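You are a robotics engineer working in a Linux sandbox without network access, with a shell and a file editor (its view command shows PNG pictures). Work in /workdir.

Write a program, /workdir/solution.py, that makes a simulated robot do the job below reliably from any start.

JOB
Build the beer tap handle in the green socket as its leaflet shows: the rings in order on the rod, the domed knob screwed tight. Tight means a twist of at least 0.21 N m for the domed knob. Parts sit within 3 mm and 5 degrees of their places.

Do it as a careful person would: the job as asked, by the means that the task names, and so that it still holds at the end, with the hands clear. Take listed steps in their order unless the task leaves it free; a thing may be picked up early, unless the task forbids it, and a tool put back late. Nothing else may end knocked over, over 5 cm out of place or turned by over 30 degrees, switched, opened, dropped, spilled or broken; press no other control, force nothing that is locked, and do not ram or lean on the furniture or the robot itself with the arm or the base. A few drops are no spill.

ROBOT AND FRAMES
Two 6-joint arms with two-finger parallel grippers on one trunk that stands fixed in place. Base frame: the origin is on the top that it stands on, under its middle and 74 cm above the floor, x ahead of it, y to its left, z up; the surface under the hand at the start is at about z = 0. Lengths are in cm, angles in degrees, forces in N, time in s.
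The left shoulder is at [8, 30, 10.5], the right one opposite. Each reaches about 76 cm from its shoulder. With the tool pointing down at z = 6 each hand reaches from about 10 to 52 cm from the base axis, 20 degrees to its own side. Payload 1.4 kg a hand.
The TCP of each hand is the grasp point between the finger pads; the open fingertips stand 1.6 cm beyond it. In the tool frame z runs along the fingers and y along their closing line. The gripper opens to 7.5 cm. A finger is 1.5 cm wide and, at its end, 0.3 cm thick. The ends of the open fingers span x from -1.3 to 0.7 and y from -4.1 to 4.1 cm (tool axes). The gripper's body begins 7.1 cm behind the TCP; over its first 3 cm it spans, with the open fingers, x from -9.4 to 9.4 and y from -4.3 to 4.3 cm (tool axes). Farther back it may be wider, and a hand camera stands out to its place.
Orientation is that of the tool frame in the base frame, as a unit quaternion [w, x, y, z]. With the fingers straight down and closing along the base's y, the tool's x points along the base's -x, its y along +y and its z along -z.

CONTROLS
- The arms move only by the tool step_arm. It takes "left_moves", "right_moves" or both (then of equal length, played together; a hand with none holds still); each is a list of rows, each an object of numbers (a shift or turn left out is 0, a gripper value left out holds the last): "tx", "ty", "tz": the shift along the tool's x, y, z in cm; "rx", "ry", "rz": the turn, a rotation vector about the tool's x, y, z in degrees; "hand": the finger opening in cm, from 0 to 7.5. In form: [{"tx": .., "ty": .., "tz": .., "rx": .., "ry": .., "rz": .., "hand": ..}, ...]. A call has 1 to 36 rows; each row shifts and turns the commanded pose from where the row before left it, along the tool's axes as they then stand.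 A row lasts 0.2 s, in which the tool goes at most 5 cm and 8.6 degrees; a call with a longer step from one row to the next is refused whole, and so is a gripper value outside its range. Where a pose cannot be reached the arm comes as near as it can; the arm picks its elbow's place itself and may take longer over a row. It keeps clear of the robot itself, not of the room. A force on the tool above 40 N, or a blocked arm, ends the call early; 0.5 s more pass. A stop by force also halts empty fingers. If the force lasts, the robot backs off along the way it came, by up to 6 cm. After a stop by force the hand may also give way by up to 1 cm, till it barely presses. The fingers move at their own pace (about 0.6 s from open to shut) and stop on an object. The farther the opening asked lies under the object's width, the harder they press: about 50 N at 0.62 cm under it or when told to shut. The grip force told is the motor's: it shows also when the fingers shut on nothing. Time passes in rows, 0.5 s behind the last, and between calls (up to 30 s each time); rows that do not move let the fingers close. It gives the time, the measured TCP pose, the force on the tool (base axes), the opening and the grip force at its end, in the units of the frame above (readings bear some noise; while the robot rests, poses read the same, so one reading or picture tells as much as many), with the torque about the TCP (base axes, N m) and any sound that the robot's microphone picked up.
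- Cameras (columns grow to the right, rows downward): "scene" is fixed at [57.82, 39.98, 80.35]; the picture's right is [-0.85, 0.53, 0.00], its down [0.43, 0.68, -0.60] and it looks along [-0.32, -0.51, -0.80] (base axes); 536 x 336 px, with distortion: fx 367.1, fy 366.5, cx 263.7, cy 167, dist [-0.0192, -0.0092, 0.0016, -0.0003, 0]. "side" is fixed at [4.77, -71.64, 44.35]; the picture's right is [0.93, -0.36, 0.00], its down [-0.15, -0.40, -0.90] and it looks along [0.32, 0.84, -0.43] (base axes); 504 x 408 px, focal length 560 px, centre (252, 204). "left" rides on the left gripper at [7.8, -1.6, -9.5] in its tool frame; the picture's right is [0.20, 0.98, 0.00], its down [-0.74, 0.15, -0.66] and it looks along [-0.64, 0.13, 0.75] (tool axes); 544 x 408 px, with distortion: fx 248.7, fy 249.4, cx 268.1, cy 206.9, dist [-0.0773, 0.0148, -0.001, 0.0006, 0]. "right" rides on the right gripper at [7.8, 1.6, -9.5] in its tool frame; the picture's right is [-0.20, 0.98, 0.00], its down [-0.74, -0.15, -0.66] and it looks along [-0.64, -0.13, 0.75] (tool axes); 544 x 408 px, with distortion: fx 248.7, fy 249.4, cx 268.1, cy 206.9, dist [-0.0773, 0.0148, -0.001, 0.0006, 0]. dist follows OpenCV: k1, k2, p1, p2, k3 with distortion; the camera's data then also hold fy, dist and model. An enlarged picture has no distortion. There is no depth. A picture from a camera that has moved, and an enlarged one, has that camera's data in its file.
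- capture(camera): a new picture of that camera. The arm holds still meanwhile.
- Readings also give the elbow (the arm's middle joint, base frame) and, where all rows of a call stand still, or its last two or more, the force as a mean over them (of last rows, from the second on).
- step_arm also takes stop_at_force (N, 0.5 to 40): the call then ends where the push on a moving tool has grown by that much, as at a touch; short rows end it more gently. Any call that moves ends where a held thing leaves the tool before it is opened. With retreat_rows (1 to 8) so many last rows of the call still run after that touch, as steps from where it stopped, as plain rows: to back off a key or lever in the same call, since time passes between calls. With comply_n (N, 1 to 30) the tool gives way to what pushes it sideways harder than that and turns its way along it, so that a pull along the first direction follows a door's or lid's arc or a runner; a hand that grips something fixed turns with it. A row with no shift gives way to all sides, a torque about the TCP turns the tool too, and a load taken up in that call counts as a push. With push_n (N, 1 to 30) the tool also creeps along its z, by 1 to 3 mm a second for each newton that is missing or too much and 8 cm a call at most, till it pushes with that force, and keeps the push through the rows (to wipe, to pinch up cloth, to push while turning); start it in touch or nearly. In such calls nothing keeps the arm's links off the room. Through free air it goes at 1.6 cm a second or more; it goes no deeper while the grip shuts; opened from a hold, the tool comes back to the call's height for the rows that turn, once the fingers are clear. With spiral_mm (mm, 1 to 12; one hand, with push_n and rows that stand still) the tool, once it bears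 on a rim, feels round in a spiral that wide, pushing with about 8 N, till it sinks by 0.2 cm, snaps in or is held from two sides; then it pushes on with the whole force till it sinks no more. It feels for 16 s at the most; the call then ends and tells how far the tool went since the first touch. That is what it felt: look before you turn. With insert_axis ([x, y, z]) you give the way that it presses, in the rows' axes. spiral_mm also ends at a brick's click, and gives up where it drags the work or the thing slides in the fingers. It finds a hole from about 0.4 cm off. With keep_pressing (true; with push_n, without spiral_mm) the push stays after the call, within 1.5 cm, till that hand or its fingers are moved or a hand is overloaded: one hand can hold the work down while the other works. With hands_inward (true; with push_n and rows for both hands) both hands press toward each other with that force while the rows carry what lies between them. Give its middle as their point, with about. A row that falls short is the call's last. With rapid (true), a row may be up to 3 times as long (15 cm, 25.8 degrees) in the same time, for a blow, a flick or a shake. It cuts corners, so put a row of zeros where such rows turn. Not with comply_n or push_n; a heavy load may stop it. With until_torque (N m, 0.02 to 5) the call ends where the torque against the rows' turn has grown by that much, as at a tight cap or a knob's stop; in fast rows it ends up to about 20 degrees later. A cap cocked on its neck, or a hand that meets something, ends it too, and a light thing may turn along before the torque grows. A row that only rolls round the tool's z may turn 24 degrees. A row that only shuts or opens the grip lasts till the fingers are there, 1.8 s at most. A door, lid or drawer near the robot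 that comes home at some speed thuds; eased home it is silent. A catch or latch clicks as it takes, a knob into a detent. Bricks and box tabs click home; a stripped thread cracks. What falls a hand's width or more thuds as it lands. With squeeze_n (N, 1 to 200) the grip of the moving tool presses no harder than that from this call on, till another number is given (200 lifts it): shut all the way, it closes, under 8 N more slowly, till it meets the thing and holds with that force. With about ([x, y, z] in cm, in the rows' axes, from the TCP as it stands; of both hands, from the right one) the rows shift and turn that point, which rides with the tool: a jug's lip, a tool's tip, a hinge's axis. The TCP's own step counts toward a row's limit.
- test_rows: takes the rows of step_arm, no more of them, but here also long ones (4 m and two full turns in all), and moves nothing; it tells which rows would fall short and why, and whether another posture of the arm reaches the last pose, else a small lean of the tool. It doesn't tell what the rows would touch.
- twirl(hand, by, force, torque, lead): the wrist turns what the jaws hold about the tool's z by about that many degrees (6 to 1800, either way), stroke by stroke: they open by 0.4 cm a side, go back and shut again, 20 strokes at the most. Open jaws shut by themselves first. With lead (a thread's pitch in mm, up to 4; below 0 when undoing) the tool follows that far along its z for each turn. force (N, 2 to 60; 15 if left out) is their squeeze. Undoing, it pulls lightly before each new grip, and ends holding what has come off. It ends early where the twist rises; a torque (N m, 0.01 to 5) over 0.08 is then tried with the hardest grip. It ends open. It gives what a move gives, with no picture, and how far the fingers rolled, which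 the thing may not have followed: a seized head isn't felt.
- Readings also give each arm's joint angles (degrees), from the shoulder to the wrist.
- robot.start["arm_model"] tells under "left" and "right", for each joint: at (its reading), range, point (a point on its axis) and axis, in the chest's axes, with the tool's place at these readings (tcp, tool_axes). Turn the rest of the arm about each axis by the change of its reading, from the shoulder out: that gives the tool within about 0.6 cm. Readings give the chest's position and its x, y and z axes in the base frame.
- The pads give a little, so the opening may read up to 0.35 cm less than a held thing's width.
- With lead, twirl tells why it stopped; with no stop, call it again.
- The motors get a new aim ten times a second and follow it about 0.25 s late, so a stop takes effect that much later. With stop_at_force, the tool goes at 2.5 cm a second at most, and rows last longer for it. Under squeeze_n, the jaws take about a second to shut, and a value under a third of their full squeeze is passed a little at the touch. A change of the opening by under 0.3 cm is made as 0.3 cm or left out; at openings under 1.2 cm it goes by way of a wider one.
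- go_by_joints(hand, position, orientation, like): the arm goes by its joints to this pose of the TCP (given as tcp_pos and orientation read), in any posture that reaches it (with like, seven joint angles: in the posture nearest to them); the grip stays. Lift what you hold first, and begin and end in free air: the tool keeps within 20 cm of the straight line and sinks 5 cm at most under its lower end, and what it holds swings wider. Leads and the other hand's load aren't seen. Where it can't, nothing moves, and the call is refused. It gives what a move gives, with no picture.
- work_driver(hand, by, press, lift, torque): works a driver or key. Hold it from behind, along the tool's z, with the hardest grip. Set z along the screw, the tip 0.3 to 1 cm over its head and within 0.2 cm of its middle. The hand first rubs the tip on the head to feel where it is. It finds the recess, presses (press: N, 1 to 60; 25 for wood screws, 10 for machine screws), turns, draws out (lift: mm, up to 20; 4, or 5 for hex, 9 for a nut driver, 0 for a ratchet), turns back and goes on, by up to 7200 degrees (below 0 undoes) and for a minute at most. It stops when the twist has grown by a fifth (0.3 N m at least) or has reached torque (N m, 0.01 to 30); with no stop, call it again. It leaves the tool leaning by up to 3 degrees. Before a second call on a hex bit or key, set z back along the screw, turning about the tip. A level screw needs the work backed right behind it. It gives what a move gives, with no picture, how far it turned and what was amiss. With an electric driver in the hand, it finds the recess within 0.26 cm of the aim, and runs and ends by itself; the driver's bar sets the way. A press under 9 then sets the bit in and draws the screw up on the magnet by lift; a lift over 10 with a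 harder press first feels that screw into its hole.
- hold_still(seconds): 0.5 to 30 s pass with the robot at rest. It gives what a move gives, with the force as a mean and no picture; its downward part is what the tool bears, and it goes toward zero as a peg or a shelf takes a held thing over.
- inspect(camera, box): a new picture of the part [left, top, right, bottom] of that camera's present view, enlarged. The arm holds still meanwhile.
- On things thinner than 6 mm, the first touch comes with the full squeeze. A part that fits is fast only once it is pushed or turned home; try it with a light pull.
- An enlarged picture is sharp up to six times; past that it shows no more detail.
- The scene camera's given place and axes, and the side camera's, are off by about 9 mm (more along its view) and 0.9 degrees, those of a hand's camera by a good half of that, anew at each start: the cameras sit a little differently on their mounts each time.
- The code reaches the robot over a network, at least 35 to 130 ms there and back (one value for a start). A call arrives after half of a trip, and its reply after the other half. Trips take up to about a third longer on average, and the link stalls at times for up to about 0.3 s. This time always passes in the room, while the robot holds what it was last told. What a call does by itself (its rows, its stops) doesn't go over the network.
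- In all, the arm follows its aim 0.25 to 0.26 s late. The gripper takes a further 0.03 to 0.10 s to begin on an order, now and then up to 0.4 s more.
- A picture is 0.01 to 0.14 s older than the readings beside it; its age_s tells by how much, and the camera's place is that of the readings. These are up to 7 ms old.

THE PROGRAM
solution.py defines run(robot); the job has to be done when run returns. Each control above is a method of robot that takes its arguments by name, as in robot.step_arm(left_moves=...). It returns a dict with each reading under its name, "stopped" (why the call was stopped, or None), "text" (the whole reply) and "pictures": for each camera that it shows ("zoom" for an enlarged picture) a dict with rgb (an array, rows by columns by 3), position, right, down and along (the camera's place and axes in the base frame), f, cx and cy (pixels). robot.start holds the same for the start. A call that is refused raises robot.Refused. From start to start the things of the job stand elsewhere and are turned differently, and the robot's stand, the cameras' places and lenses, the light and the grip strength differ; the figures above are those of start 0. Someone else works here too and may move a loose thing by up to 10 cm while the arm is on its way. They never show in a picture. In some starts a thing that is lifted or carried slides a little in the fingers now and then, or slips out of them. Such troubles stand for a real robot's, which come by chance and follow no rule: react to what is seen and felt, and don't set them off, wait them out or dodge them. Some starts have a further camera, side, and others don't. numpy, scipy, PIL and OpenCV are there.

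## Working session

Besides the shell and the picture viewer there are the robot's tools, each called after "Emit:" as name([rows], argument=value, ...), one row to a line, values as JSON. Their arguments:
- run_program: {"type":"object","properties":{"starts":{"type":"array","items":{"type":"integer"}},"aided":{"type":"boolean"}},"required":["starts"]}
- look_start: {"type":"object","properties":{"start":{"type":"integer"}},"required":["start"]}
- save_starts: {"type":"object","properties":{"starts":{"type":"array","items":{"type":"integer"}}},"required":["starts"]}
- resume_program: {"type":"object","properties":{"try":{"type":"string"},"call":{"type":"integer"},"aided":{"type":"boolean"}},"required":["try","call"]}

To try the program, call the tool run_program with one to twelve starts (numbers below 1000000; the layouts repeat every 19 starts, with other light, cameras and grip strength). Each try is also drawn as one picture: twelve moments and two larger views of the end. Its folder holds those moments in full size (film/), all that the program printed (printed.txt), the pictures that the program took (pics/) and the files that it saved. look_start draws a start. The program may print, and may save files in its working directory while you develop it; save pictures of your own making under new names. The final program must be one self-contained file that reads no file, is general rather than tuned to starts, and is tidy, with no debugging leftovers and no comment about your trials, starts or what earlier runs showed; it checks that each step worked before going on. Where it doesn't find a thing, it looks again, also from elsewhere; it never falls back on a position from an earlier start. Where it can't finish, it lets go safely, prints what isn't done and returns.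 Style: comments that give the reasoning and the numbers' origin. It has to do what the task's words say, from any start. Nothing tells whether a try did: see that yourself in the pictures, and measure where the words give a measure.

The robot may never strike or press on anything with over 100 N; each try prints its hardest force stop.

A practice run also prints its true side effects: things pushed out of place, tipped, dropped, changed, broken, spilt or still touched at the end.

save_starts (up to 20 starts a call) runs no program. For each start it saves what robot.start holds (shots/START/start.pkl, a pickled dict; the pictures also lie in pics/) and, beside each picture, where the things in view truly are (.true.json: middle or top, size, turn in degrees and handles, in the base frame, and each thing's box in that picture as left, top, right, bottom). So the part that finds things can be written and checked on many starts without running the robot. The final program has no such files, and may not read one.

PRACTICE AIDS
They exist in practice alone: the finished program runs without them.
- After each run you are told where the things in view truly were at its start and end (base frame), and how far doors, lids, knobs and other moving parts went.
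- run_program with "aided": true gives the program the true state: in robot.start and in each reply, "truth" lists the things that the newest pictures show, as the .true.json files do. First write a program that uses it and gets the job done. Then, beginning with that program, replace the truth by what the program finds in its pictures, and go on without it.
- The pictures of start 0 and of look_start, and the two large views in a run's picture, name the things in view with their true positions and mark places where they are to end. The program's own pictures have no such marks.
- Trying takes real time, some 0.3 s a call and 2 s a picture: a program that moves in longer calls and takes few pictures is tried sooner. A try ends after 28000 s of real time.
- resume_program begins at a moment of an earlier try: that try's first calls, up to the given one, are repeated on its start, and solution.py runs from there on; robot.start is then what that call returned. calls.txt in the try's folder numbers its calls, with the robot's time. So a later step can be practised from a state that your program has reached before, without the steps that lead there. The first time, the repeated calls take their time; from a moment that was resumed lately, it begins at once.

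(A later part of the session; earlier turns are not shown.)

```bash
cd /workdir && ls && ls src dev runs | head -150 && wc -l src/*.py && cat build.sh && cat runs/041_start103/trace.txt | tail -80
```

```text
__pycache__
build.sh
dev
pics
runs
shots
solution.py
src
start0
tab.py
dev:
D.pkl
call
cam0.py
collect.py
core1.py
cycles
dbg.py
ed.py
exp1.py
exp10.py
exp11.py
exp12.py
exp13.py
exp14.py
exp15.py
exp16.py
exp2.py
exp3.py
exp4.py
exp5.py
exp6.py
exp7.py
exp8.py
exp9.py
exp_reach.py
kin.py
lib0.py
load.py
m1.py
m2.py
m3.py
offjob.py
pre.py
res.py
seed
set_fo.pkl
set_in.pkl
set_si.pkl
sheet.py
show.py
src_030
src_032
src_old
stats.py
t1.py
t10.py
t11.py
t12.py
t13.py
t14.py
t15.py
t16.py
t17.py
t18.py
t19.py
t2.py
t20.py
t21.py
t22.py
t23.py
t24.py
t25.py
t3.py
t30.py
t31.py
t32.py
t33.py
t34.py
t35.py
t3b.py
t4.py
t40.py
t41.py
t42.py
t43.py
t44.py
t45.py
t46.py
t47.py
t48.py
t49.py
t5.py
t50.py
t51.py
t52.py
t53.py
t54.py
t6.py
t7.py
t8.py
t9.py
vis0.py
w.sh
which

runs:
002_start12
003_start12
004_start12
005_start0
005_start17
005_start2
005_start3
005_start7
005_start9
006_start0
007_start0
008_start0
008_start7
009_start7
010_start7
011_start7
012_start2
013_start2
014_start10
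014_start2
015_start7
016_start7
017_start7
018_start19
018_start20
018_start21
018_start22
018_start23
018_start24
018_start25
018_start26
018_start27
019_start22
019_start24
020_start22
020_start24
021_start38
021_start39
021_start40
021_start42
021_start44
021_start45
021_start46
021_start47
022_start44
023_start44
024_start38
024_start44
024_start48
024_start49
024_start50
024_start51
024_start52
   96 src/a_head.py
  131 src/b_things.py
  201 src/c_vision.py
  331 src/d_arm.py
  150 src/e_room.py
  279 src/f_find.py
  592 src/g_job.py
 1780 total
#!/bin/sh
# usage: ./build.sh [extra files appended]
cd /workdir && cat src/a_*.py src/c_*.py src/b_*.py src/d_*.py src/e_*.py src/f_*.py src/g_*.py "$@" 2>/dev/null > solution.py; python3 -m py_compile solution.py && wc -l solution.py
[2 122s] -- find_dropped_rod
[2 122s] -- rod_in_holder 1
[2 122s] -- study_rod   0 1
[6 v1 r] rod  0.38 lean 8.7 yaw 0 at [  6.46 -12.79   8.53] err [-5.48 -0.72  2.53] t60 yawerr -22.8
[30 155s] -- study_rod   1 2
[34 v15 r] rod  0.64 lean 59.1 yaw 0 at [ 11.83 -11.97   6.04] err [-0.11  0.09  0.04] t60 yawerr -22.8
>>> [34 165s] cycle 0 found lean 59/60 err [-0.11  0.09  0.04] dir 0
[34 165s] -- stand_rod_up
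[38 v16 r] rod near  0.87 lean 60.1 yaw 0 at [  4.84 -12.04   1.75] err [ 0.01 -0.02 -0.16] t60 yawerr -22.8
   sink 0.78 of 0.30..0.90 F[1.9 0.4 2. ]
[46 178s] -- put_down right core rod 
   sink 0.57 of 0.30..1.80 F[ 0.3 -3.2  2.1]
[55 189s] -- take_rod
[58 v18 r] rod near  0.85 lean 0.3 yaw 0 at [  5.43 -24.52   0.2 ] err [-0.42  0.27  0.2 ] t0 yawerr -6.2
[62 200s] -- raise_rod
[64 v19 r] foot  0.71 lean 0.8 yaw -53 at [  5.21 -24.35  16.51] err [-0.26  0.12  0.11] t1 yawerr 0.8
>>> [64 202s]    in hand
[68 211s] -- find_dropped_rod
[68 211s] -- rod_in_holder 1
[68 211s] -- study_rod   0 1
[72 v21 r] rod  0.26 lean 8.9 yaw 0 at [  6.8  -12.55   8.37] err [13.83  1.09  7.47] t94 yawerr 0.2
[94 241s] -- study_rod   1 2
[100 v35 r] rod  0.43 lean 91.4 yaw 158 at [ -4.08 -13.37   0.68] err [ 2.94  0.28 -0.22] t94 yawerr -22.1
[100 252s] -- study_rod   1 2
[104 v37 r] rod  0.45 lean 100.1 yaw -168 at [ -3.21 -13.4    2.08] err [3.82 0.24 1.18] t94 yawerr 12.2
[104 v37 r] rod  0.45 lean 100.1 yaw -168 at [ -3.21 -13.4    2.08] err [3.82 0.24 1.18] t94 yawerr 12.2
[104 256s] -- study_rod   1 2
[108 v39 r] rod  0.24 lean 52.9 yaw 7 at [  5.43 -12.04   6.93] err [12.46  1.6   6.03] t94 yawerr 6.9
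[112 v41 r] rod  0.24 lean 127.2 yaw 150 at [  6.33 -12.79   6.6 ] err [13.35  0.85  5.7 ] t94 yawerr -29.9
[112 266s] -- study_rod   1 2
[116 v43 r] rod  0.44 lean 87.1 yaw -4 at [ 13.87 -13.27   1.29] err [20.9   0.37  0.39] t94 yawerr -4.0
[120 v45 r] rod  0.42 lean 87.8 yaw -4 at [ 14.12 -14.93   0.96] err [21.15 -1.29  0.06] t94 yawerr -4.0
[120 278s] -- study_rod   1 2
[124 v47 r] rod  0.37 lean 84.6 yaw 3 at [ 13.81 -15.01   1.34] err [20.83 -1.37  0.44] t94 yawerr 2.8
[128 v49 r] rod  0.43 lean 95.1 yaw 3 at [ 13.36 -13.06   1.66] err [20.38  0.59  0.76] t94 yawerr 3.0
>>> [128 289s]    TROUBLE the rod was not found again 94
[128 289s] -- recover
[132 294s] -- find_dropped_rod
[132 294s] -- rod_in_holder 1
[132 294s] -- study_rod   0 1
[136 v51 r] rod  0.22 lean 16.2 yaw 1 at [  4.38 -10.39   8.27] err [11.41  3.26  7.37] t94 yawerr 0.8
[160 324s] -- study_rod   1 2
[164 v65 r] rod  0.34 lean 94.6 yaw 170 at [ -2.59 -14.23   1.33] err [ 4.44 -0.58  0.43] t94 yawerr -10.2
[168 v67 r] rod  0.37 lean 95.3 yaw 171 at [ -3.62 -14.1    1.54] err [ 3.4  -0.46  0.64] t94 yawerr -8.9
[168 337s] -- study_rod   1 2
[172 v69 r] rod  0.34 lean 47.8 yaw 2 at [ -6.67 -13.55   4.46] err [0.35 0.09 3.56] t94 yawerr 1.5
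[176 v71 r] rod  0.32 lean 47.7 yaw 2 at [ -6.68 -13.57   4.46] err [0.35 0.07 3.56] t94 yawerr 1.5
[176 346s] -- study_rod   1 2
[180 v73 r] rod  0.24 lean 97.6 yaw -131 at [ -0.93 -30.15   3.28] err [  6.1  -16.51   2.38] t94 yawerr -11.1
[184 v75 r] rod  0.30 lean 98.3 yaw -133 at [ -0.97 -30.15   3.35] err [  6.06 -16.51   2.45] t94 yawerr -13.6
[184 357s] -- study_rod   1 2
[188 v77 r] rod  0.38 lean 60.8 yaw 8 at [ 19.03 -15.43   5.54] err [26.06 -1.79  4.64] t94 yawerr 7.7
[192 v79 r] rod  0.33 lean 61.0 yaw 8 at [ 18.96 -15.42   5.6 ] err [25.99 -1.77  4.7 ] t94 yawerr 7.8
[192 368s] -- study_rod   1 2
[196 v81 r] rod  0.19 lean 131.0 yaw 176 at [  2.11 -12.42   6.19] err [9.14 1.23 5.29] t94 yawerr -4.2
[200 v83 r] rod  0.29 lean 49.3 yaw 1 at [  3.13 -12.4    5.04] err [10.16  1.25  4.14] t94 yawerr 0.7
>>> [200 382s]    TROUBLE the rod was not found again 94
[200 382s] -- recover
[204 386s] -- find_dropped_rod
[204 386s] -- rod_in_holder 1
[204 386s] -- study_rod   0 1
[208 v85 r] rod  0.19 lean 15.0 yaw 0 at [  7.7  -12.16   8.26] err [14.73  1.48  7.36] t94 yawerr 0.3
[226 413s] -- study_rod   1 2
[230 v96 r] rod  0.49 lean 90.0 yaw -1 at [ 13.83 -15.25   1.29] err [20.85 -1.6   0.39] t94 yawerr -1.3
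[234 v98 r] rod  0.45 lean 91.0 yaw -2 at [ 13.51 -15.33   1.29] err [20.54 -1.69  0.39] t94 yawerr -1.8
[234 426s] -- study_rod   1 2
[238 v100 r] rod  0.41 lean 94.0 yaw 163 at [ -4.24 -13.6    0.44] err [ 2.79  0.05 -0.46] t94 yawerr -17.0
[242 v102 r] rod  0.39 lean 95.1 yaw 167 at [ -4.15 -13.45   0.62] err [ 2.88  0.2  -0.28] t94 yawerr -13.6
[242 435s] -- study_rod   1 2
[246 v104 r] rod  0.44 lean 90.9 yaw -1 at [ 11.83 -14.87   3.76] err [18.86 -1.23  2.86] t94 yawerr -0.7
[250 v106 r] rod  0.40 lean 89.5 yaw 1 at [ 11.51 -12.57   3.8 ] err [18.54  1.07  2.9 ] t94 yawerr 0.4
[250 446s] -- study_rod   1 2
[254 v108 r] rod  0.35 lean 88.0 yaw 2 at [ 13.12 -15.17   2.14] err [20.14 -1.53  1.24] t94 yawerr 1.9
[258 v110 r] rod  0.47 lean 88.1 yaw 1 at [ 12.97 -14.85   1.83] err [20.   -1.2   0.93] t94 yawerr 0.7
[258 457s] -- study_rod   1 2
[262 v112 r] rod  0.26 lean 129.6 yaw -93 at [  6.1  -11.43   3.12] err [13.12  2.22  2.22] t94 yawerr 26.5
[266 v114 r] rod  0.24 lean 51.3 yaw -13 at [  3.64 -14.39   6.83] err [10.66 -0.74  5.93] t94 yawerr -13.5
>>> [266 468s]    TROUBLE the rod was not found again 94
[266 468s] -- recover
```

```bash
cd /workdir && cat src/a_head.py src/c_vision.py
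```

```text
"""Builds the beer tap handle: rod into the socket, six rings onto the rod, knob screwed tight.

Lengths are in cm, forces in N; angles are in radians unless a name or comment says degrees.
"""
import functools
import itertools
from dataclasses import dataclass

import cv2
import numpy as np
from scipy import ndimage
from scipy.optimize import least_squares
from scipy.spatial.transform import Rotation

UP = np.array([0.0, 0.0, 1.0])
EYE = np.eye(3)


class Trouble(Exception):
    """A step did not work; the message says what was seen or felt."""


# ---------------------------------------------------------------- geometry

def rot(vector):
    return Rotation.from_rotvec(vector).as_matrix()


def rotvec(matrix):
    return Rotation.from_matrix(matrix).as_rotvec()


def unit(v):
    return v / (np.linalg.norm(v, axis=-1, keepdims=True) + 1e-12)


def grid(*axes):
    return np.stack(np.meshgrid(*axes, indexing="ij"), -1).reshape(-1, len(axes))


def spin(degrees):
    """Turn(s) about the vertical."""
    return rot(np.multiply.outer(np.radians(degrees), UP))


def aim(yaw, tilt):
    """Tool axes with the fingers pointing down, leaning by tilt towards the heading yaw (degrees)."""
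    return spin(yaw) @ rot(np.multiply.outer(np.radians(tilt), [0, -1, 0])) @ np.diag([-1.0, 1.0, -1.0])


def heading(R):
    """The yaw of aim() that belongs to these tool axes."""
    return np.degrees(np.arctan2(-R[..., 0, 1], R[..., 1, 1]))


def lean_to(axis):
    """The shortest turn that takes the vertical to this axis."""
    return rot(unit(np.cross(UP, axis)) * np.arccos(np.clip(axis[2], -1, 1)))


def wrap(angle, period):
    return (angle + period / 2) % period - period / 2


@dataclass
class Pose:
    p: np.ndarray
    R: np.ndarray

    def __matmul__(self, other):
        return Pose(self.p + self.R @ other.p, self.R @ other.R)

    def __call__(self, points):
        return self.p + np.asarray(points) @ self.R.T

    def inverse(self):
        return Pose(-self.R.T @ self.p, self.R.T)

    def shifted(self, by):
        return Pose(self.p + by, self.R)

    def turned(self, turn, about):
        return Pose(about + turn @ (self.p - about), turn @ self.R)

    def yaw(self):
        """Degrees from the base's x to the x axis, seen from above."""
        return np.degrees(np.arctan2(self.R[1, 0], self.R[0, 0]))

    def spun(self, yaw):
        """Turned about its own z axis to this yaw."""
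        return Pose(self.p, self.R @ spin(yaw - self.yaw()))

    def lean(self):
        """Degrees between the z axis and the vertical."""
        return np.degrees(np.arccos(np.clip(self.R[2, 2], -1, 1)))


# ---------------------------------------------------------------- pictures

class View:
    """A picture with its lens and the camera's pose (axes: right, down, along)."""

    def __init__(self, picture):
        self.rgb = picture["rgb"]
        axes = np.array([picture["right"], picture["down"], picture["along"]]).T
        self.pose = Pose(np.array(picture["position"], float), Rotation.from_matrix(axes).as_matrix())
        self.f = np.array([picture["f"], picture.get("fy", picture["f"])])
        self.centre = np.array([picture["cx"], picture["cy"]]) - 0.5   # pixel middles at whole numbers
        self.dist = np.array(picture.get("dist", np.zeros(5)), float)
        self.size = np.array(self.rgb.shape[1::-1])
        self.hidden = np.zeros(self.rgb.shape[:2], np.uint8)           # 1 where the own hand is in the way
        self.q = None                                                  # the arm's joints at the time
        # Logarithms make an edge as strong in shadow as in light; the 20 keeps dark grain down.
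        self.log = np.log(cv2.GaussianBlur(self.rgb.astype(np.float32), (0, 0), 0.9) + 20)

    def project(self, local):
        """Pixels of points given in the camera's axes."""
        x, y = np.moveaxis(local[..., :2] / np.maximum(local[..., 2:], 0.01), -1, 0)
        k1, k2, p1, p2, k3 = self.dist
        r2 = np.minimum(x * x + y * y, 3)
        gain = 1 + k1 * r2 + k2 * r2 ** 2 + k3 * r2 ** 3
        bent = [x * gain + 2 * p1 * x * y + p2 * (r2 + 2 * x * x), y * gain + p1 * (r2 + 2 * y * y) + 2 * p2 * x * y]
        return np.stack(bent, -1) * self.f + self.centre

    def pixels(self, points):
        return self.project((np.asarray(points) - self.pose.p) @ self.pose.R)

    def rays(self, pixels):
        xy = (np.atleast_2d(pixels).astype(float) - self.centre) / self.f
        xy = cv2.undistortPoints(xy[:, None], EYE, self.dist)[:, 0]
        return unit(np.c_[xy, np.ones(len(xy))] @ self.pose.R.T)

    def set_down(self, pose, height):
        """Slides an upright thing along the line of sight to its point at this height, till it stands on the table."""
        ray = pose(height * UP) - self.pose.p
        return pose.shifted(-ray * pose.p[2] / ray[2])

    def shows(self, pixels, margin=3):
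        """Whether these pixels lie in the picture and off the hand."""
        inside = ((pixels > margin) & (pixels < self.size - 1 - margin)).all(-1)
        u, v = np.moveaxis(np.clip(pixels, 0, self.size - 1).astype(int), -1, 0)
        return inside & (self.hidden[v, u] == 0)

    def sample(self, pixels, image=None):
        image = self.log if image is None else image
        flat = np.asarray(pixels, np.float32).reshape(len(pixels), -1, 2)
        values = cv2.remap(image, flat[..., 0], flat[..., 1], cv2.INTER_LINEAR, borderMode=cv2.BORDER_REPLICATE)
        return values.reshape(np.shape(pixels)[:-1] + image.shape[2:])

    def bar_field(self):
        """Per pixel, the doubled direction of a thin bar and how clearly it shows (0 to 1).

        Across a bar the brightness goes up and down; what a mere edge would add, the net change, is taken off.
        """
        gx, gy = (cv2.Sobel(self.log.mean(2), cv2.CV_32F, *order) / 8 for order in ((1, 0), (0, 1)))
        slope = np.hypot(gx, gy) + 1e-6
        sums = cv2.GaussianBlur(np.dstack([(gx * gx - gy * gy) / slope, 2 * gx * gy / slope, gx, gy]), (0, 0), 3)
        bar = np.maximum(np.linalg.norm(sums[..., :2], axis=2) - np.linalg.norm(sums[..., 2:], axis=2), 0)
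        return np.dstack([sums[..., :2], bar / (bar + 0.02)])

    def bars(self, points):
        """At each point: the normal of the plane through the camera and a bar, its clearness, and whether it shows."""
        pixels = self.pixels(points)
        cos, sin, clear = np.moveaxis(self.sample(pixels, self.bar_field), -1, 0)
        across = np.arctan2(sin, cos) / 2
        along = np.stack([-np.sin(across), np.cos(across), 0 * across], -1) @ self.pose.R.T
        return unit(np.cross(points - self.pose.p, along)), clear * self.shows(pixels), self.shows(pixels)

    def normals(self, points, tangents):
        pixels = self.pixels(points)
        along = unit(self.pixels(points + 0.01 * tangents) - pixels)
        return pixels, along[:, ::-1] * [-1, 1]

    def edges(self, pixels, normals, span):
        """Offset and weight (0 to 1) of the nearest clear edge within span pixels along each normal."""
        steps = np.arange(-span - 1, span + 1.01, 0.5)
        across = pixels[:, None] + normals[:, None] * steps[:, None]
        sideways = normals[:, None, ::-1] * [1, -1]
        profile = sum(self.sample(across + k * sideways) for k in (-1.5, 0, 1.5)) / 3
        slope, steps = np.linalg.norm(profile[:, 4:] - profile[:, :-4], axis=2), steps[2:-2]
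        middle = slope[:, 1:-1]
        peaks = np.pad(middle * ((middle >= slope[:, :-2]) & (middle > slope[:, 2:])), ((0, 0), (1, 1)))
        best = np.argmax(np.minimum(peaks, 0.25) * np.exp(-0.5 * (steps / (0.6 * span)) ** 2), 1)
        best, row = np.clip(best, 1, len(steps) - 2), np.arange(len(best))
        a, b, c = (slope[row, best + k] for k in (-1, 0, 1))
        offsets = steps[best] + 0.5 * np.clip(0.5 * (a - c) / np.minimum(a - 2 * b + c, -1e-6), -1, 1)
        return offsets, np.clip((peaks[row, best] - 0.02) / 0.08, 0, 1) * self.shows(pixels)


# An outline is an array of rows (point, tangent) in a thing's own axes.

def arc(centre, radius, count, start=0.0, end=2 * np.pi):
    a = start + (np.arange(count) + 0.5) / count * (end - start)
    return np.c_[centre + radius * np.c_[np.cos(a), np.sin(a), 0 * a], -np.sin(a), np.cos(a), 0 * a]


def line(start, end, count):
    start, end = np.array(start, float), np.array(end, float)
    part = (np.arange(count)[:, None] + 0.5) / count
    return np.c_[start + part * (end - start), np.tile(unit(end - start), (count, 1))]


def path(corners, count):
    return np.vstack([line(a, b, count) for a, b in zip(corners[:-1], corners[1:])])


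def silhouette(points, eye, count):
    """The outer outline of a convex body with these corner points, as seen from eye."""
    facing = lean_to(unit(points.mean(0) - eye))
    local = (points - eye) @ facing
    flat = local[:, :2] / local[:, 2:]
    hull = cv2.convexHull(flat.astype(np.float32), returnPoints=False)[:, 0]
    hull = np.r_[hull, hull[0]]
    run = np.r_[0, np.cumsum(np.linalg.norm(np.diff(flat[hull], axis=0), axis=1))]
    at = (np.arange(count) + 0.5) / count * run[-1]
    side = np.searchsorted(run, at) - 1
    a, b = points[hull[side]], points[hull[side + 1]]
    return np.c_[a + (b - a) * ((at - run[side]) / (run[side + 1] - run[side]))[:, None], unit(b - a)]


def placed(outline, view, pose):
    """Points and tangents, in the view's frame of reference, of the outline that a thing at pose shows."""
    rows = outline(pose.inverse()(view.pose.p))
    return pose(rows[:, :3]), rows[:, 3:] @ pose.R.T


def match(view, outline, poses, reach):
    """Slides each pose's outline over the picture by up to reach cm. Gives the best one and its edge score."""
    distance = np.linalg.norm(poses[0].p - view.pose.p)
    scale = view.f[0] / distance
    step = max(1.0, scale / 14)                                        # cells of about 0.7 mm
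    small = cv2.resize(view.log, None, fx=1 / step, fy=1 / step, interpolation=cv2.INTER_AREA)
    gx, gy = (cv2.Sobel(small, cv2.CV_32F, *order) / 4 for order in ((1, 0), (0, 1)))
    # Doubled angles, so that an edge counts the same whichever side is brighter.
    field = np.dstack([(gx * gx - gy * gy).sum(2), 2 * (gx * gy).sum(2)])
    field /= np.linalg.norm(field, axis=2, keepdims=True) + 0.08 ** 2
    k = int(reach * scale / step) + 1
    field = np.pad(cv2.GaussianBlur(field, (0, 0), 1.0), ((2 * k, 2 * k), (2 * k, 2 * k), (0, 0)))
    best = (-1.0, poses[0])
    for pose in poses:
        pixels, normals = view.normals(*placed(outline, view, pose))
        score = np.zeros((2 * k + 1, 2 * k + 1), np.float32)
        for (u, v), (nu, nv) in zip(np.round((pixels + 0.5) / step - 0.5).astype(int) + k, normals):
            if 0 <= u < field.shape[1] - 2 * k and 0 <= v < field.shape[0] - 2 * k:
                score += field[v:v + 2 * k + 1, u:u + 2 * k + 1] @ np.float32([nu * nu - nv * nv, 2 * nu * nv])
        if score.max() / len(pixels) > best[0]:
            v, u = np.unravel_index(score.argmax(), score.shape)
            ray = view.rays(view.pixels(pose.p) + np.array([u - k, v - k]) * step)[0]
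            best = (score.max() / len(pixels), Pose(view.pose.p + ray * np.linalg.norm(pose.p - view.pose.p), pose.R))
    return best[1], best[0]


def fit(sights, pose, spread, prior=None, spans=(10, 6, 4, 3, 2, 2)):
    """Moves a thing's pose till its outlines lie on the pictures' edges.

    sights: (view, outline) pairs. spread: how far the pose may plausibly lie from prior, as three shifts and
    three turns in the prior's axes. Gives the pose and the share of the visible outline that lies on edges.
    """
    prior, stiffness = prior or pose, np.diag(1 / np.square(spread))
    for span in spans:
        slopes, gaps, weights, visible = [], [], [], 0
        for view, outline in sights:
            points, tangents = placed(outline, view, pose)
            pixels, normals = view.normals(points, tangents)
            moves = [*prior.R.T, *(np.cross(axis, points - pose.p) for axis in prior.R.T)]
            slopes.append(np.array([((view.pixels(points + 1e-4 * m) - pixels) * normals).sum(1) for m in moves]).T * 1e4)
            gap, weight = view.edges(pixels, normals, span)
            gaps.append(gap)
            weights.append(weight)
            visible += max(view.shows(pixels).sum(), len(pixels) / 2)
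        slope, gap, weight = np.vstack(slopes), np.concatenate(gaps), np.concatenate(weights)
        off = np.r_[(pose.p - prior.p) @ prior.R, rotvec(pose.R @ prior.R.T) @ prior.R]
        move = np.zeros(6)
        for _ in range(8):                                             # reweighting drops the stray edges
            trust = weight / (1 + ((slope @ move - gap) / max(0.5, span / 4)) ** 2) ** 2
            move = np.linalg.solve(slope.T @ (slope * trust[:, None]) + stiffness, slope.T @ (trust * gap) - stiffness @ off)
        pose = Pose(pose.p + prior.R @ move[:3], rot(prior.R @ move[3:]) @ pose.R)
    return pose, np.sum(on_edge(view, pose, slope @ move - gap, weight)) / visible


def on_edge(view, pose, gap, weight):
    """Which points of an outline have a clear edge within a pixel, or within 0.35 mm."""
    return (np.abs(gap) < max(1.0, 0.035 * view.f[0] / np.linalg.norm(pose.p - view.pose.p))) & (weight > 0.2)


def locate(view, outline, guesses, reach, spread, enough=0.75):
    """Finds a thing that lies within reach of one of the guesses, of which the likeliest comes first."""
    best = (guesses[0], -1.0)
    for guess in guesses:
        start, _ = match(view, outline, [guess], reach)
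        pose, share = fit([(view, outline)], start, spread, guess, (18, 14, 10, 8, 6, 4, 3, 2, 2))
        if share > best[1] + 0.02:
            best = pose, share
        if share > enough:
            break
    return best
```

```bash
cd /workdir && cat src/b_things.py src/d_arm.py
```

```text
# ---------------------------------------------------------------- the things of the job

@dataclass(frozen=True)
class Kind:
    """A turned part, the right way up."""
    name: str
    wall: tuple       # (radius, height) pairs from the foot up
    bore: float
    colour: tuple     # of its top against the table, in logarithms: brightness, warmth, greenness

    @property
    def height(self):
        return self.wall[-1][1]

    @property
    def radius(self):
        return max(r for r, _ in self.wall)

    def corners(self, count=48):
        """Points round the wall; the rims are bevelled, which takes 0.4 mm off at each end."""
        return np.vstack([arc(np.clip(z, 0.04, self.height - 0.04) * UP, r, count)[:, :3] for r, z in self.wall])

    def outline(self, eye):
        rows = [silhouette(self.corners(), eye, 64)]
        for (radius, z), outward in ((self.wall[0], -1), (self.wall[-1], 1)):
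            if self.bore and (eye[2] - z) * outward > 0:   # a face that the eye sees adds its bore and its near rim
                near = np.arctan2(eye[1], eye[0])
                rows += [arc(z * UP, self.bore, 20), arc(z * UP - 0.04 * outward * UP, radius, 16, near - 1.3, near + 1.3)]
        return np.vstack(rows)

    def box(self, margin):
        return grid(*[[-self.radius - margin, self.radius + margin]] * 2, [0, self.height])


# The parts in the leaflet's order, with their measures.
RINGS = [Kind("brown foot ring", ((1.25, 0), (1.45, 2.2)), 0.54, (-0.28, 0.38, -0.06)),
         Kind("pale ring", ((1.45, 0), (1.6, 1.6)), 0.54, (0.5, 0.17, 0.02)),
         Kind("red cone ring", ((1.6, 0), (1.95, 2.4)), 0.54, (-0.13, 0.8, -0.23)),
         Kind("black ring", ((1.95, 0), (2.1, 1.5)), 0.54, (-0.6, -0.02, -0.04)),
         Kind("label barrel", ((2.1, 0), (2.1, 3.0)), 0.54, (0.48, 0.2, 0.03)),
         Kind("oak shoulder ring", ((2.1, 0), (1.6, 1.6)), 0.54, (0.17, 0.58, 0.08))]
KNOB = Kind("domed knob", ((1.6, 0), (1.6, 1.6), (1.48, 2.21), (1.13, 2.73), (0.61, 3.08), (0.01, 3.2)), 0,
            (-0.37, 0.42, -0.07))
PARTS = RINGS + [KNOB]

SOCKET_TOP, PLATE_TOP, PLATE_HALF, HEX_HOLE = 2.36, 0.89, np.array([3.47, 4.47]), 1.117


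def hexagon(radius, z):
    return radius * spin(np.arange(7) * 60)[:, :, 0] + z * UP


def rectangle(half, z):
    return np.c_[np.array([(-1, -1), (1, -1), (1, 1), (-1, 1), (-1, -1)]) * half, np.full(5, z)]


def nearest_sides(corners, eye, count):
    return sorted(zip(corners[:-1], corners[1:]), key=lambda side: -(side[0] + side[1])[:2] @ eye[:2])[:count]


def socket_outline(eye):
    """The four screw heads, the hex hole's rim and the plate's edges against the table."""
    rows = [arc(centre, 0.355, 12) for centre in grid([-2.5, 2.5], [-3.5, 3.5], [1.0])]
    rows.append(path(hexagon(HEX_HOLE, SOCKET_TOP), 8))
    for a, b in nearest_sides(rectangle(PLATE_HALF, 0), eye, 4):
        middle = (a + b) / 2
        lift = 0 if (eye - middle) @ middle > 0 else PLATE_TOP * UP    # a near side shows its foot, a far one its top
        rows.append(line(0.9 * a + 0.1 * middle + lift, 0.9 * b + 0.1 * middle + lift, 14))
    return np.vstack(rows)


HOLDER_TOP, HOLDER_FLOOR = 1.97, 0.4


def holder_outline(eye):
    """The block that the rod starts in: its top, the hole's near rim, and its plate's near screws and edges."""
    near = np.arctan2(eye[1], eye[0])
    screws = sorted(rectangle(2.2, 0.48)[:4], key=lambda centre: -centre @ eye)[:3]
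    return np.vstack([path(rectangle(2.1, HOLDER_TOP), 10), arc(HOLDER_TOP * UP, 1.19, 14, near - 1.2, near + 1.2),
                      *(arc(centre, 0.355, 10) for centre in screws),
                      *(line(a, b, 12) for a, b in nearest_sides(rectangle(3.0, 0), eye, 2))])


# The rod, from its foot up: hex foot, ferrule, shaft, thread. In the socket its foot stands 1 cm above the table.
HEX_FOOT, FERRULE, FERRULE_TOP, SHAFT, SHAFT_TOP, THREAD, ROD_LENGTH = 1.1, 1.255, 3.0, 0.5, 15.0, 0.4, 16.4
ROD_SEAT = 1.0
TIP_HEIGHT = ROD_SEAT + ROD_LENGTH
ROD = Kind("core rod", ((SHAFT, 0), (SHAFT, ROD_LENGTH)), 0, ())


def flanks(eye, radius, low, high, count):
    """The two outer edges of a cylinder about the z axis."""
    near, half = np.arctan2(eye[1], eye[0]), np.arccos(min(radius / np.hypot(eye[0], eye[1]), 1))
    sides = [radius * np.array([np.cos(a), np.sin(a), 0]) for a in (near - half, near + half)]
    return np.vstack([line(side + low * UP, side + high * UP, count) for side in sides])


def tip_outline(eye, bare=4.0):
    """The rod's upper end, bare for this length, about the middle of its end face."""
    return np.vstack([flanks(eye, SHAFT, -bare, SHAFT_TOP - ROD_LENGTH, 14), flanks(eye, THREAD, -1.0, -0.2, 8),
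                      arc(0 * UP, 0.31, 20)])


def rod_outline(eye):
    """All that shows of the rod while its foot is in a hole."""
    return np.vstack([arc(FERRULE_TOP * UP, FERRULE, 20), flanks(eye, SHAFT, FERRULE_TOP + 1, SHAFT_TOP, 30),
                      flanks(eye, THREAD, ROD_LENGTH - 1, ROD_LENGTH - 0.2, 4), arc(ROD_LENGTH * UP, 0.31, 10)])


def fallen_outline(eye):
    """The whole rod. However it is rolled, its hex foot looks about 1.03 cm thick to each side."""
    return np.vstack([rod_outline(eye), flanks(eye, FERRULE, 2.1, 2.9, 5), flanks(eye, 1.03, 0.2, 1.8, 6), arc(0 * UP, 1.03, 14)])


def shank_outline(eye):
    """What shows of the held rod however it is turned: the ferrule's top and the shaft over it."""
    return np.vstack([arc(FERRULE_TOP * UP, FERRULE, 32), flanks(eye, SHAFT, FERRULE_TOP + 0.2, FERRULE_TOP + 5, 14)])


def foot_outline(eye):
    """The lower end of the held rod. The chrome mirrors its surroundings, so only these edges can be trusted."""
    sides = nearest_sides(hexagon(HEX_FOOT, 0), eye, 3)
    return np.vstack([*(line(a, b, count) for (a, b), count in zip(sides, (12, 12, 6))),
                      *(line(corner, corner + 1.6 * UP, 5) for corner in sides[0]),
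                      arc(FERRULE_TOP * UP, FERRULE, 24), flanks(eye, SHAFT, FERRULE_TOP + 0.2, FERRULE_TOP + 3, 8)])


def about(outline, origin):
    """The same outline, about another origin."""
    return lambda eye: outline(eye + origin) - np.r_[origin, 0, 0, 0]

# ---------------------------------------------------------------- arms

class Chain:
    """One arm's joints as the robot describes them. All methods take many postures at once."""

    def __init__(self, start, name):
        model, chest, axes = start["arm_model"][name], np.array(start["chest position"]), np.array(start["chest axes"])
        self.used = [i for i, (low, high) in enumerate(model["range"]) if high > low]
        self.rest = np.radians(model["at"])[self.used]
        self.low, self.high = np.radians(model["range"])[self.used].T
        self.points = np.array(model["point"])[self.used] @ axes + chest
        self.axes = unit(np.array(model["axis"])[self.used] @ axes)
        self.tool = Pose(np.array(model["tcp"]) @ axes + chest,
                         Rotation.from_matrix((np.array(model["tool_axes"]) @ axes).T).as_matrix())

    def frames(self, q):
        """The tool's place and axes, and each joint's axis and a point on it."""
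        q = np.atleast_2d(q)
        turns = rot((self.axes * (q - self.rest)[:, :, None]).reshape(-1, 3)).reshape(len(q), 6, 3, 3)
        R, shift = np.tile(EYE, (len(q), 1, 1)), np.zeros((len(q), 3))
        axes, points = np.empty((2, len(q), 6, 3))
        for i in range(6):
            axes[:, i], points[:, i] = R @ self.axes[i], R @ self.points[i] + shift
            R = R @ turns[:, i]
            shift = points[:, i] - R @ self.points[i]
        return R @ self.tool.p + shift, R @ self.tool.R, axes, points

    def solve(self, p, R, seed=None, frames=None):
        """Joint angles for tool poses, and the degrees left to the nearest joint limit (negative: no reach)."""
        p = np.atleast_2d(p)
        R = np.broadcast_to(R, (len(p), 3, 3))
        if seed is None:                                   # the start posture, swung and rolled towards the pose
            wrist = p + R @ ((self.points[4] - self.tool.p) @ self.tool.R) - self.points[0]
            swing = np.arctan2(wrist[:, 1], wrist[:, 0])
            seed = np.tile(self.rest, (len(p), 1))
            seed[:, 0] = swing * self.axes[0, 2]
            seed[:, 5] = wrap(np.radians(heading(R)) - swing, 2 * np.pi) * self.axes[5, 2]
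        q = np.array(np.broadcast_to(seed, (len(p), 6)))
        for _ in range(30):                                # damped Newton steps; a radian counts like 20 cm
            at, turned, axes, points = (frames or self.frames)(q)
            miss = np.c_[p - at, 20 * rotvec(R @ turned.transpose(0, 2, 1))]
            if np.abs(miss).max() < 1e-3:
                break
            J = np.concatenate([np.cross(axes, at[:, None] - points), 20 * axes], 2)
            step = np.linalg.solve(J @ J.transpose(0, 2, 1) + 0.2 * np.eye(6), J @ miss[:, :, None])[:, :, 0]
            q += step * np.minimum(1, 0.4 / (np.abs(step).max(1, keepdims=True) + 1e-9))
        slack = np.degrees(np.minimum(q - self.low, self.high - q).min(1))
        return q, np.where(np.abs(miss).max(1) < 0.02, slack, -99)


LINK = 4.2               # half the thickness of the arm's links

# A finger's sections along the tool's z: (z, how far back in x, thickness). Measured in the hand cameras' pictures.
FINGER = [(1.6, -0.8, 0.3), (0.5, -1.7, 0.5), (-1.0, -2.8, 0.8), (-2.5, -4.4, 1.4), (-4.0, -6.6, 1.9),
          (-5.5, -9.8, 2.4), (-6.6, -9.8, 2.4)]


def finger_points(side, width):
    return np.vstack([grid(np.linspace(back, 0.55, int((0.55 - back) / 1.5) + 2),
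                           side * (width / 2 + np.array([0, thick])), [z]) for z, back, thick in FINGER])


def finger_outline(width):
    """The edges of both fingers that face the hand camera, in the tool's axes."""
    outer = np.array([[0.49, 0.31, 1.6], [0.51, 0.8, -1.25], [0.57, 2.32, -5.0]]) + [0, width / 2, 0]
    inner = np.array([[0.39, 0.06, 1.6], [-0.75, 0.05, 1.6], [-3.19, 0.05, -1.8]]) + [0, width / 2, 0]
    rows = np.vstack([path(outer, 14), line(outer[0], inner[0], 4), line(*inner[:2], 6), line(*inner[1:], 16)])
    return np.vstack([rows, rows * [1, -1, 1, 1, -1, 1]])


class Arm:
    """Moves one arm in true coordinates, in spite of soft joints and readings that are some degrees off."""

    # How far each joint's command must lead before the joint slides, and how much stiffer than the motor's
    # spring the friction holds until then. Both were measured as command minus reading after moves.
    DEAD_BAND = np.radians([0.3, 0.55, 0.55, 0.42, 0.38, 0.35])
    STICKING = np.array([1.2, 1.8, 1.8, 1.8, 1.6, 1.4])
    # The plausible size of each error that calibration solves for, six numbers each: the joints' zeros, their sag
    # under the hand's weight, their scale, the base's pose (the socket defines the frame) and the camera's mount.
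    ERROR_SPREAD = np.array([[0.03] * 6, [0.015] * 6, [0.01] * 6, [2, 2, 0.5, 0.015, 0.015, 0.02],
                             [0.5, 0.5, 0.5, 0.008, 0.008, 0.008]])

    def __init__(self, robot, name):
        self.robot, self.name, self.side = robot, name, 1 if name == "left" else -1
        self.chain = Chain(robot.start, name)
        self.lens = View(robot.start["pictures"][name])
        self.mount = self.chain.tool.inverse() @ self.lens.pose
        self.errors = np.zeros((5, 6))
        self.sightings = []              # (joints, camera pose as the socket's picture gives it, socket's middle)
        self.tcp_in_camera = None
        self.load = np.zeros((0, 3))     # corner points of what the hand holds, in the tool's axes
        self.bias = np.zeros(6)          # the part of command minus reading that is not friction
        self.read(robot.start)
        self.command = self.q.copy()

    # -- where the hand truly is

    def frames(self, q, errors=None):
        zeros, sag, scale, base, _ = self.errors if errors is None else errors
        p, R, axes, points = self.chain.frames(q)
        weight_at = p + R @ [-4.4, 0, -14]
        moment = (np.cross(weight_at[:, None] - points, -UP) * axes).sum(2) / 30
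        p, R, axes, points = self.chain.frames(q + zeros + sag * moment + scale * (q - self.chain.rest))
        stand = Pose(base[:3], EYE).turned(rot(base[3:]), self.chain.points[0] + base[:3])
        return stand(p), stand.R @ R, axes @ stand.R.T, stand(points)

    def tool(self, q=None):
        p, R, _, _ = self.frames(self.q if q is None else q)
        return Pose(p[0], R[0])

    def true_mount(self, errors=None):
        off = (self.errors if errors is None else errors)[4]
        return Pose(self.mount.p + off[:3], rot(off[3:]) @ self.mount.R)

    def camera(self, q=None):
        return self.tool(q) @ self.true_mount()

    def solve(self, p, R, seed=None):
        return self.chain.solve(p, R, seed, self.frames)

    def bearing(self, point):
        """Degrees from the base's x to the point, seen from the shoulder."""
        return np.degrees(np.arctan2(*(point - self.chain.points[0])[1::-1]))

    def ready(self):
        return len(self.sightings) >= 3 and self.tcp_in_camera is not None

    def calibrate(self):
        """Fits the errors to the sightings of the socket (good to 0.5 mm and 0.25 degrees) and of the fingers."""
        q = np.array([s[0] for s in self.sightings])
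        seen_R = np.array([s[1].R for s in self.sightings])
        marks = np.array([s[2] for s in self.sightings])
        in_camera = np.array([pose.inverse()(mark) for _, pose, mark in self.sightings])

        def misfit(x):
            errors = x.reshape(5, 6) * self.ERROR_SPREAD
            mount = self.true_mount(errors)
            p, R, _, _ = self.frames(q, errors)
            shift = p + np.einsum("nij,nj->ni", R, mount(in_camera)) - marks
            turn = np.degrees(rotvec(seen_R @ (R @ mount.R).transpose(0, 2, 1)))
            fingers = [] if self.tcp_in_camera is None else (mount.inverse().p - self.tcp_in_camera) / [0.02, 0.02, 0.06]
            return np.r_[shift.ravel() / 0.05, turn.ravel() / 0.25, fingers, x]

        best = least_squares(misfit, (self.errors / self.ERROR_SPREAD).ravel(), loss="soft_l1", f_scale=3, max_nfev=15)
        self.errors = best.x.reshape(5, 6) * self.ERROR_SPREAD

    def sight_fingers(self):
        """Finds how the camera sits on the hand from the empty fingers' outline at two openings."""
        sights = []
        for width in (4.0, 7.5):
            self.grip(width)
            view = View(self.robot.inspect(camera=self.name, box=[160, 120, 400, 300])["pictures"]["zoom"])
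            view.pose = Pose(np.zeros(3), EYE)
            sights.append((view, lambda eye, rows=finger_outline(self.width): rows))
        given = self.mount.inverse()
        guess, _ = match(*sights[1], [given.shifted([0, 0, d]) for d in np.arange(-1.6, 1.7, 0.4)], 1.5)
        pose, share = fit(sights, guess, [0.5] * 3 + [0.004] * 3, given, spans=(12, 10, 8, 6, 4, 3, 2, 2))
        if share > 0.5:
            self.tcp_in_camera = pose.p

    # -- pictures

    def look(self, points=None):
        """A picture from the hand camera, enlarged on these points if any are given."""
        if points is None:
            view = View(self.robot.capture(camera=self.name)["pictures"][self.name])
        else:
            self.lens.pose, size = self.camera(), self.lens.size
            pixels = np.clip(self.lens.pixels(points), 0, size)
            low, high = pixels.min(0), pixels.max(0)
            half = size / 2 * np.clip(((high - low) / size).max(), 1 / 6, 0.9)     # sharp up to six times
            middle = np.clip((low + high) / 2, half, size - half)
            box = [int(b) for b in np.r_[middle - half, middle + half]]
            view = View(self.robot.inspect(camera=self.name, box=box)["pictures"]["zoom"])
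        read = view.pose @ self.mount.inverse()            # a picture tells the pose with more digits than a reply
        self.q = view.q = self.chain.solve(read.p, read.R, self.q)[0][0]
        view.pose = self.camera()
        view.hidden = self.hand_mask(view)
        return view

    def hand_mask(self, view):
        mask, to_camera = np.zeros(view.hidden.shape, np.uint8), self.true_mount().inverse()
        body = grid([-9.8, -4, 1], np.linspace(-5.5, 5.5, 5), [-6, -9])
        for points in (finger_points(-1, self.width), finger_points(1, self.width), body, self.load):
            if len(points):
                cv2.fillConvexPoly(mask, cv2.convexHull(view.project(to_camera(points)).astype(np.int32)), 1)
        return cv2.dilate(mask, np.ones((7, 7), np.uint8))

    # -- moving

    def read(self, reply):
        w, x, y, z = reply[self.name + "_orientation"]
        joints = np.radians(reply[self.name + "_joint angles"])[self.chain.used]
        self.q = self.chain.solve(reply[self.name + "_tcp_pos"], Rotation.from_quat([x, y, z, w]).as_matrix(), joints)[0][0]
        self.width = reply[self.name + "_gripper_width"]
        self.force = np.array(reply[self.name + "_wrist_force"])
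        self.torque = np.array(reply[self.name + "_torque"])
        self.reply = reply

    def rows(self, commands):
        """The steps of the tool that lead from the present joint command through these."""
        p, R, _, _ = self.chain.frames(np.vstack([self.command, commands]))
        back = R[:-1].transpose(0, 2, 1)
        steps = np.c_[np.einsum("nij,nj->ni", back, np.diff(p, axis=0)), np.degrees(rotvec(back @ R[1:]))]
        return [dict(zip(("tx", "ty", "tz", "rx", "ry", "rz"), step.tolist())) for step in steps]

    def send(self, commands):
        """Plays joint commands. Raises Trouble if the robot cuts the move short."""
        for batch in np.split(commands, range(36, len(commands), 36)):
            self.call(self.rows(batch))
            self.command = batch[-1]

    def call(self, rows, **options):
        try:
            reply = self.robot.step_arm(**{self.name + "_moves": rows}, **options)
        except self.robot.Refused as refusal:
            raise Trouble(f"a move of the {self.name} arm was refused: {refusal}") from refusal
        self.read(reply)
        if reply["stopped"] or "out of reach" in reply["text"]:
            self.command, self.bias = self.q.copy(), np.zeros(6)       # the robot starts anew from where it stands
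            raise Trouble(f"the {self.name} arm stopped short: {reply['stopped'] or 'out of reach'}")

    def grip(self, width, squeeze=200):
        self.call([{"hand": float(width)}, {}, {}], squeeze_n=squeeze)

    def follow(self, postures, free=True):
        """Goes through the postures, each joint's command leading by what its friction takes."""
        lead, before, commands = self.command - self.q - self.bias, self.q, []
        for q in postures:
            wanted = lead + self.STICKING * (q - before)
            lead, before = np.clip(wanted, -self.DEAD_BAND, self.DEAD_BAND), q
            commands.append(q + self.bias + lead)
        self.send(np.array(commands))
        if free:                         # a joint that slid and still missed shows an offset, such as a load's sag
            slid = np.abs(lead) > 0.99 * self.DEAD_BAND
            self.bias = np.clip(self.bias + 0.7 * slid * (postures[-1] - self.q), -0.03, 0.03)

    def glide(self, pose, pace=1.5, free=True):
        """A straight move, at most pace cm and three times as many degrees a row."""
        now = self.tool()
        turn = rotvec(pose.R @ now.R.T)
        count = int(max(np.linalg.norm(pose.p - now.p), np.degrees(np.linalg.norm(turn)) / 3) / pace) + 1
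        part = np.arange(1, count + 1)[:, None] / count
        postures, slack = self.solve(now.p + part * (pose.p - now.p), rot(part * turn) @ now.R, self.q)
        if slack.min() < 0:
            raise Trouble(f"the {self.name} arm cannot reach along the line")
        self.follow(postures, free)

    def settle(self, pose, within=0.04, tries=6):
        """Corrects in free air till the tool is this near the pose; a degree counts like 0.15 cm."""
        for _ in range(tries):
            now = self.tool()
            if max(np.linalg.norm(pose.p - now.p), 0.15 * np.degrees(np.linalg.norm(rotvec(pose.R @ now.R.T)))) < within:
                return
            self.glide(pose)

    def shake(self, strength=2.0, count=10):
        """A fading tremor about the command. It leaves the joints free of friction, and works a part into a fit."""
        swings = np.r_[np.linspace(strength, 0.1, count) * (-1.0) ** np.arange(count), 0]
        self.send(self.command + swings[:, None] * self.DEAD_BAND)

    # -- keeping clear

    def hand_points(self, width):
        """Points on the fingers, the gripper's body and the camera with its bracket, in the tool's axes."""
        camera = self.mount.p + [0.8, 0, -0.9]
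        return np.vstack([finger_points(-1, width), finger_points(1, width),
                          grid(np.linspace(-9.4, 0.8, 8), np.linspace(-4.5, 4.5, 7), [-7.1, -9.8]),
                          camera + grid([-1.5, 0, 1.5], [-1.5, 1.5], [-1.5, 0, 1.5]), np.linspace([-1.5, 0, -13], camera, 8)])

    def clearance(self, postures, room, width=None, skip=()):
        """For each posture, the least distance of hand, load and forearm from the things in the room."""
        hand = np.vstack([self.hand_points(self.width if width is None else width), self.load])
        p, R, _, joints = self.frames(postures)
        back = R.transpose(0, 2, 1)
        forearm = joints[:, 2:3] + np.linspace(0.3, 1, 7)[:, None] * (joints[:, 3:4] - joints[:, 2:3])
        links = np.concatenate([p[:, None] + grid([-4.4], [0], [-12, -15, -18]) @ back, joints[:, 4:5], forearm], 1)
        hand = p[:, None] + hand @ back
        from_shoulder, upper_arm = hand - joints[:, 1:2], joints[:, 2:3] - joints[:, 1:2]
        along = np.clip((from_shoulder * upper_arm).sum(2) / (upper_arm ** 2).sum(2), 0, 1)
        own = np.linalg.norm(from_shoulder - along[..., None] * upper_arm, axis=2).min(1)
        return np.min([room.distance(hand, skip).min(1), room.distance(links, skip).min(1) - LINK, own - LINK - 0.4], 0)

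    def may_pass(self, poses):
        """Asks the robot whether it would go through these poses; it knows its own body better than clearance()."""
        postures, _ = self.solve(np.array([pose.p for pose in poses]), np.array([pose.R for pose in poses]))
        return "fall short" not in self.robot.test_rows(**{self.name + "_moves": self.rows(postures)})["text"]

    def route(self, goal, room, skip=()):
        """Postures that lead to goal with 1.5 cm to spare (less only if an end has less), or None."""
        ends = np.array([self.q, goal])
        need = min(1.5, self.clearance(ends, room, skip=skip).min() - 0.3)

        def free(a, b):
            return self.clearance(np.linspace(a, b, int(np.abs(a - b).max() / 0.03) + 3), room, skip=skip).min() > need

        if free(*ends):
            return list(ends)
        p, R, _, _ = self.frames(ends)
        random, exits = np.random.default_rng(0), ([], [])            # postures that each end has a free way to
        for attempt in range(200):       # up and over, ever higher and wider, and at times drawn in towards the shoulder
            via = p + random.normal(0, min(attempt / 10, 6), (2, 3))
            via += (self.chain.points[0] - via) * random.uniform(0, 0.4, (2, 1)) * (attempt % 3 == 2)
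            via[:, 2] = random.uniform(np.minimum(p[:, 2], 23 - attempt / 50), np.minimum(p[:, 2] + 4 + attempt, 25))
            yaws = heading(R) + random.normal(0, attempt / 8, 2)
            via, slack = self.solve(via, R if attempt % 2 else aim(yaws, 28))
            for end in (0, 1):
                if slack[end] > 3 and free(ends[end], via[end]):
                    exits[end].append(via[end])
                    for other in exits[1 - end][-6:]:
                        if free(via[end], other):
                            return [ends[0], *[via[end], other][::1 - 2 * end], ends[1]]
        return None

    def travel(self, goal, room, skip=()):
        """Goes to the posture round the things in the room. Tells whether there was a way."""
        way = self.route(goal, room, skip)
        if way is None:
            return False
        postures = []
        for a, b in zip(way[:-1], way[1:]):
            p, R, _, _ = self.frames(np.linspace(a, b, 21))
            shift = 20 * np.linalg.norm(np.diff(p, axis=0), axis=1).max()
            turn = 20 * np.degrees(np.linalg.norm(rotvec(R[:-1].transpose(0, 2, 1) @ R[1:]), axis=1).max())
            part = np.linspace(0, 1, int(max(shift / 3, turn / 5.5)) + 3)[1:, None]
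            part -= 0.04 * np.sin(2 * np.pi * part)        # softer at both ends, a quarter faster between
            postures += list(a + part * (b - a))
        self.follow(np.array(postures))
        return True
```

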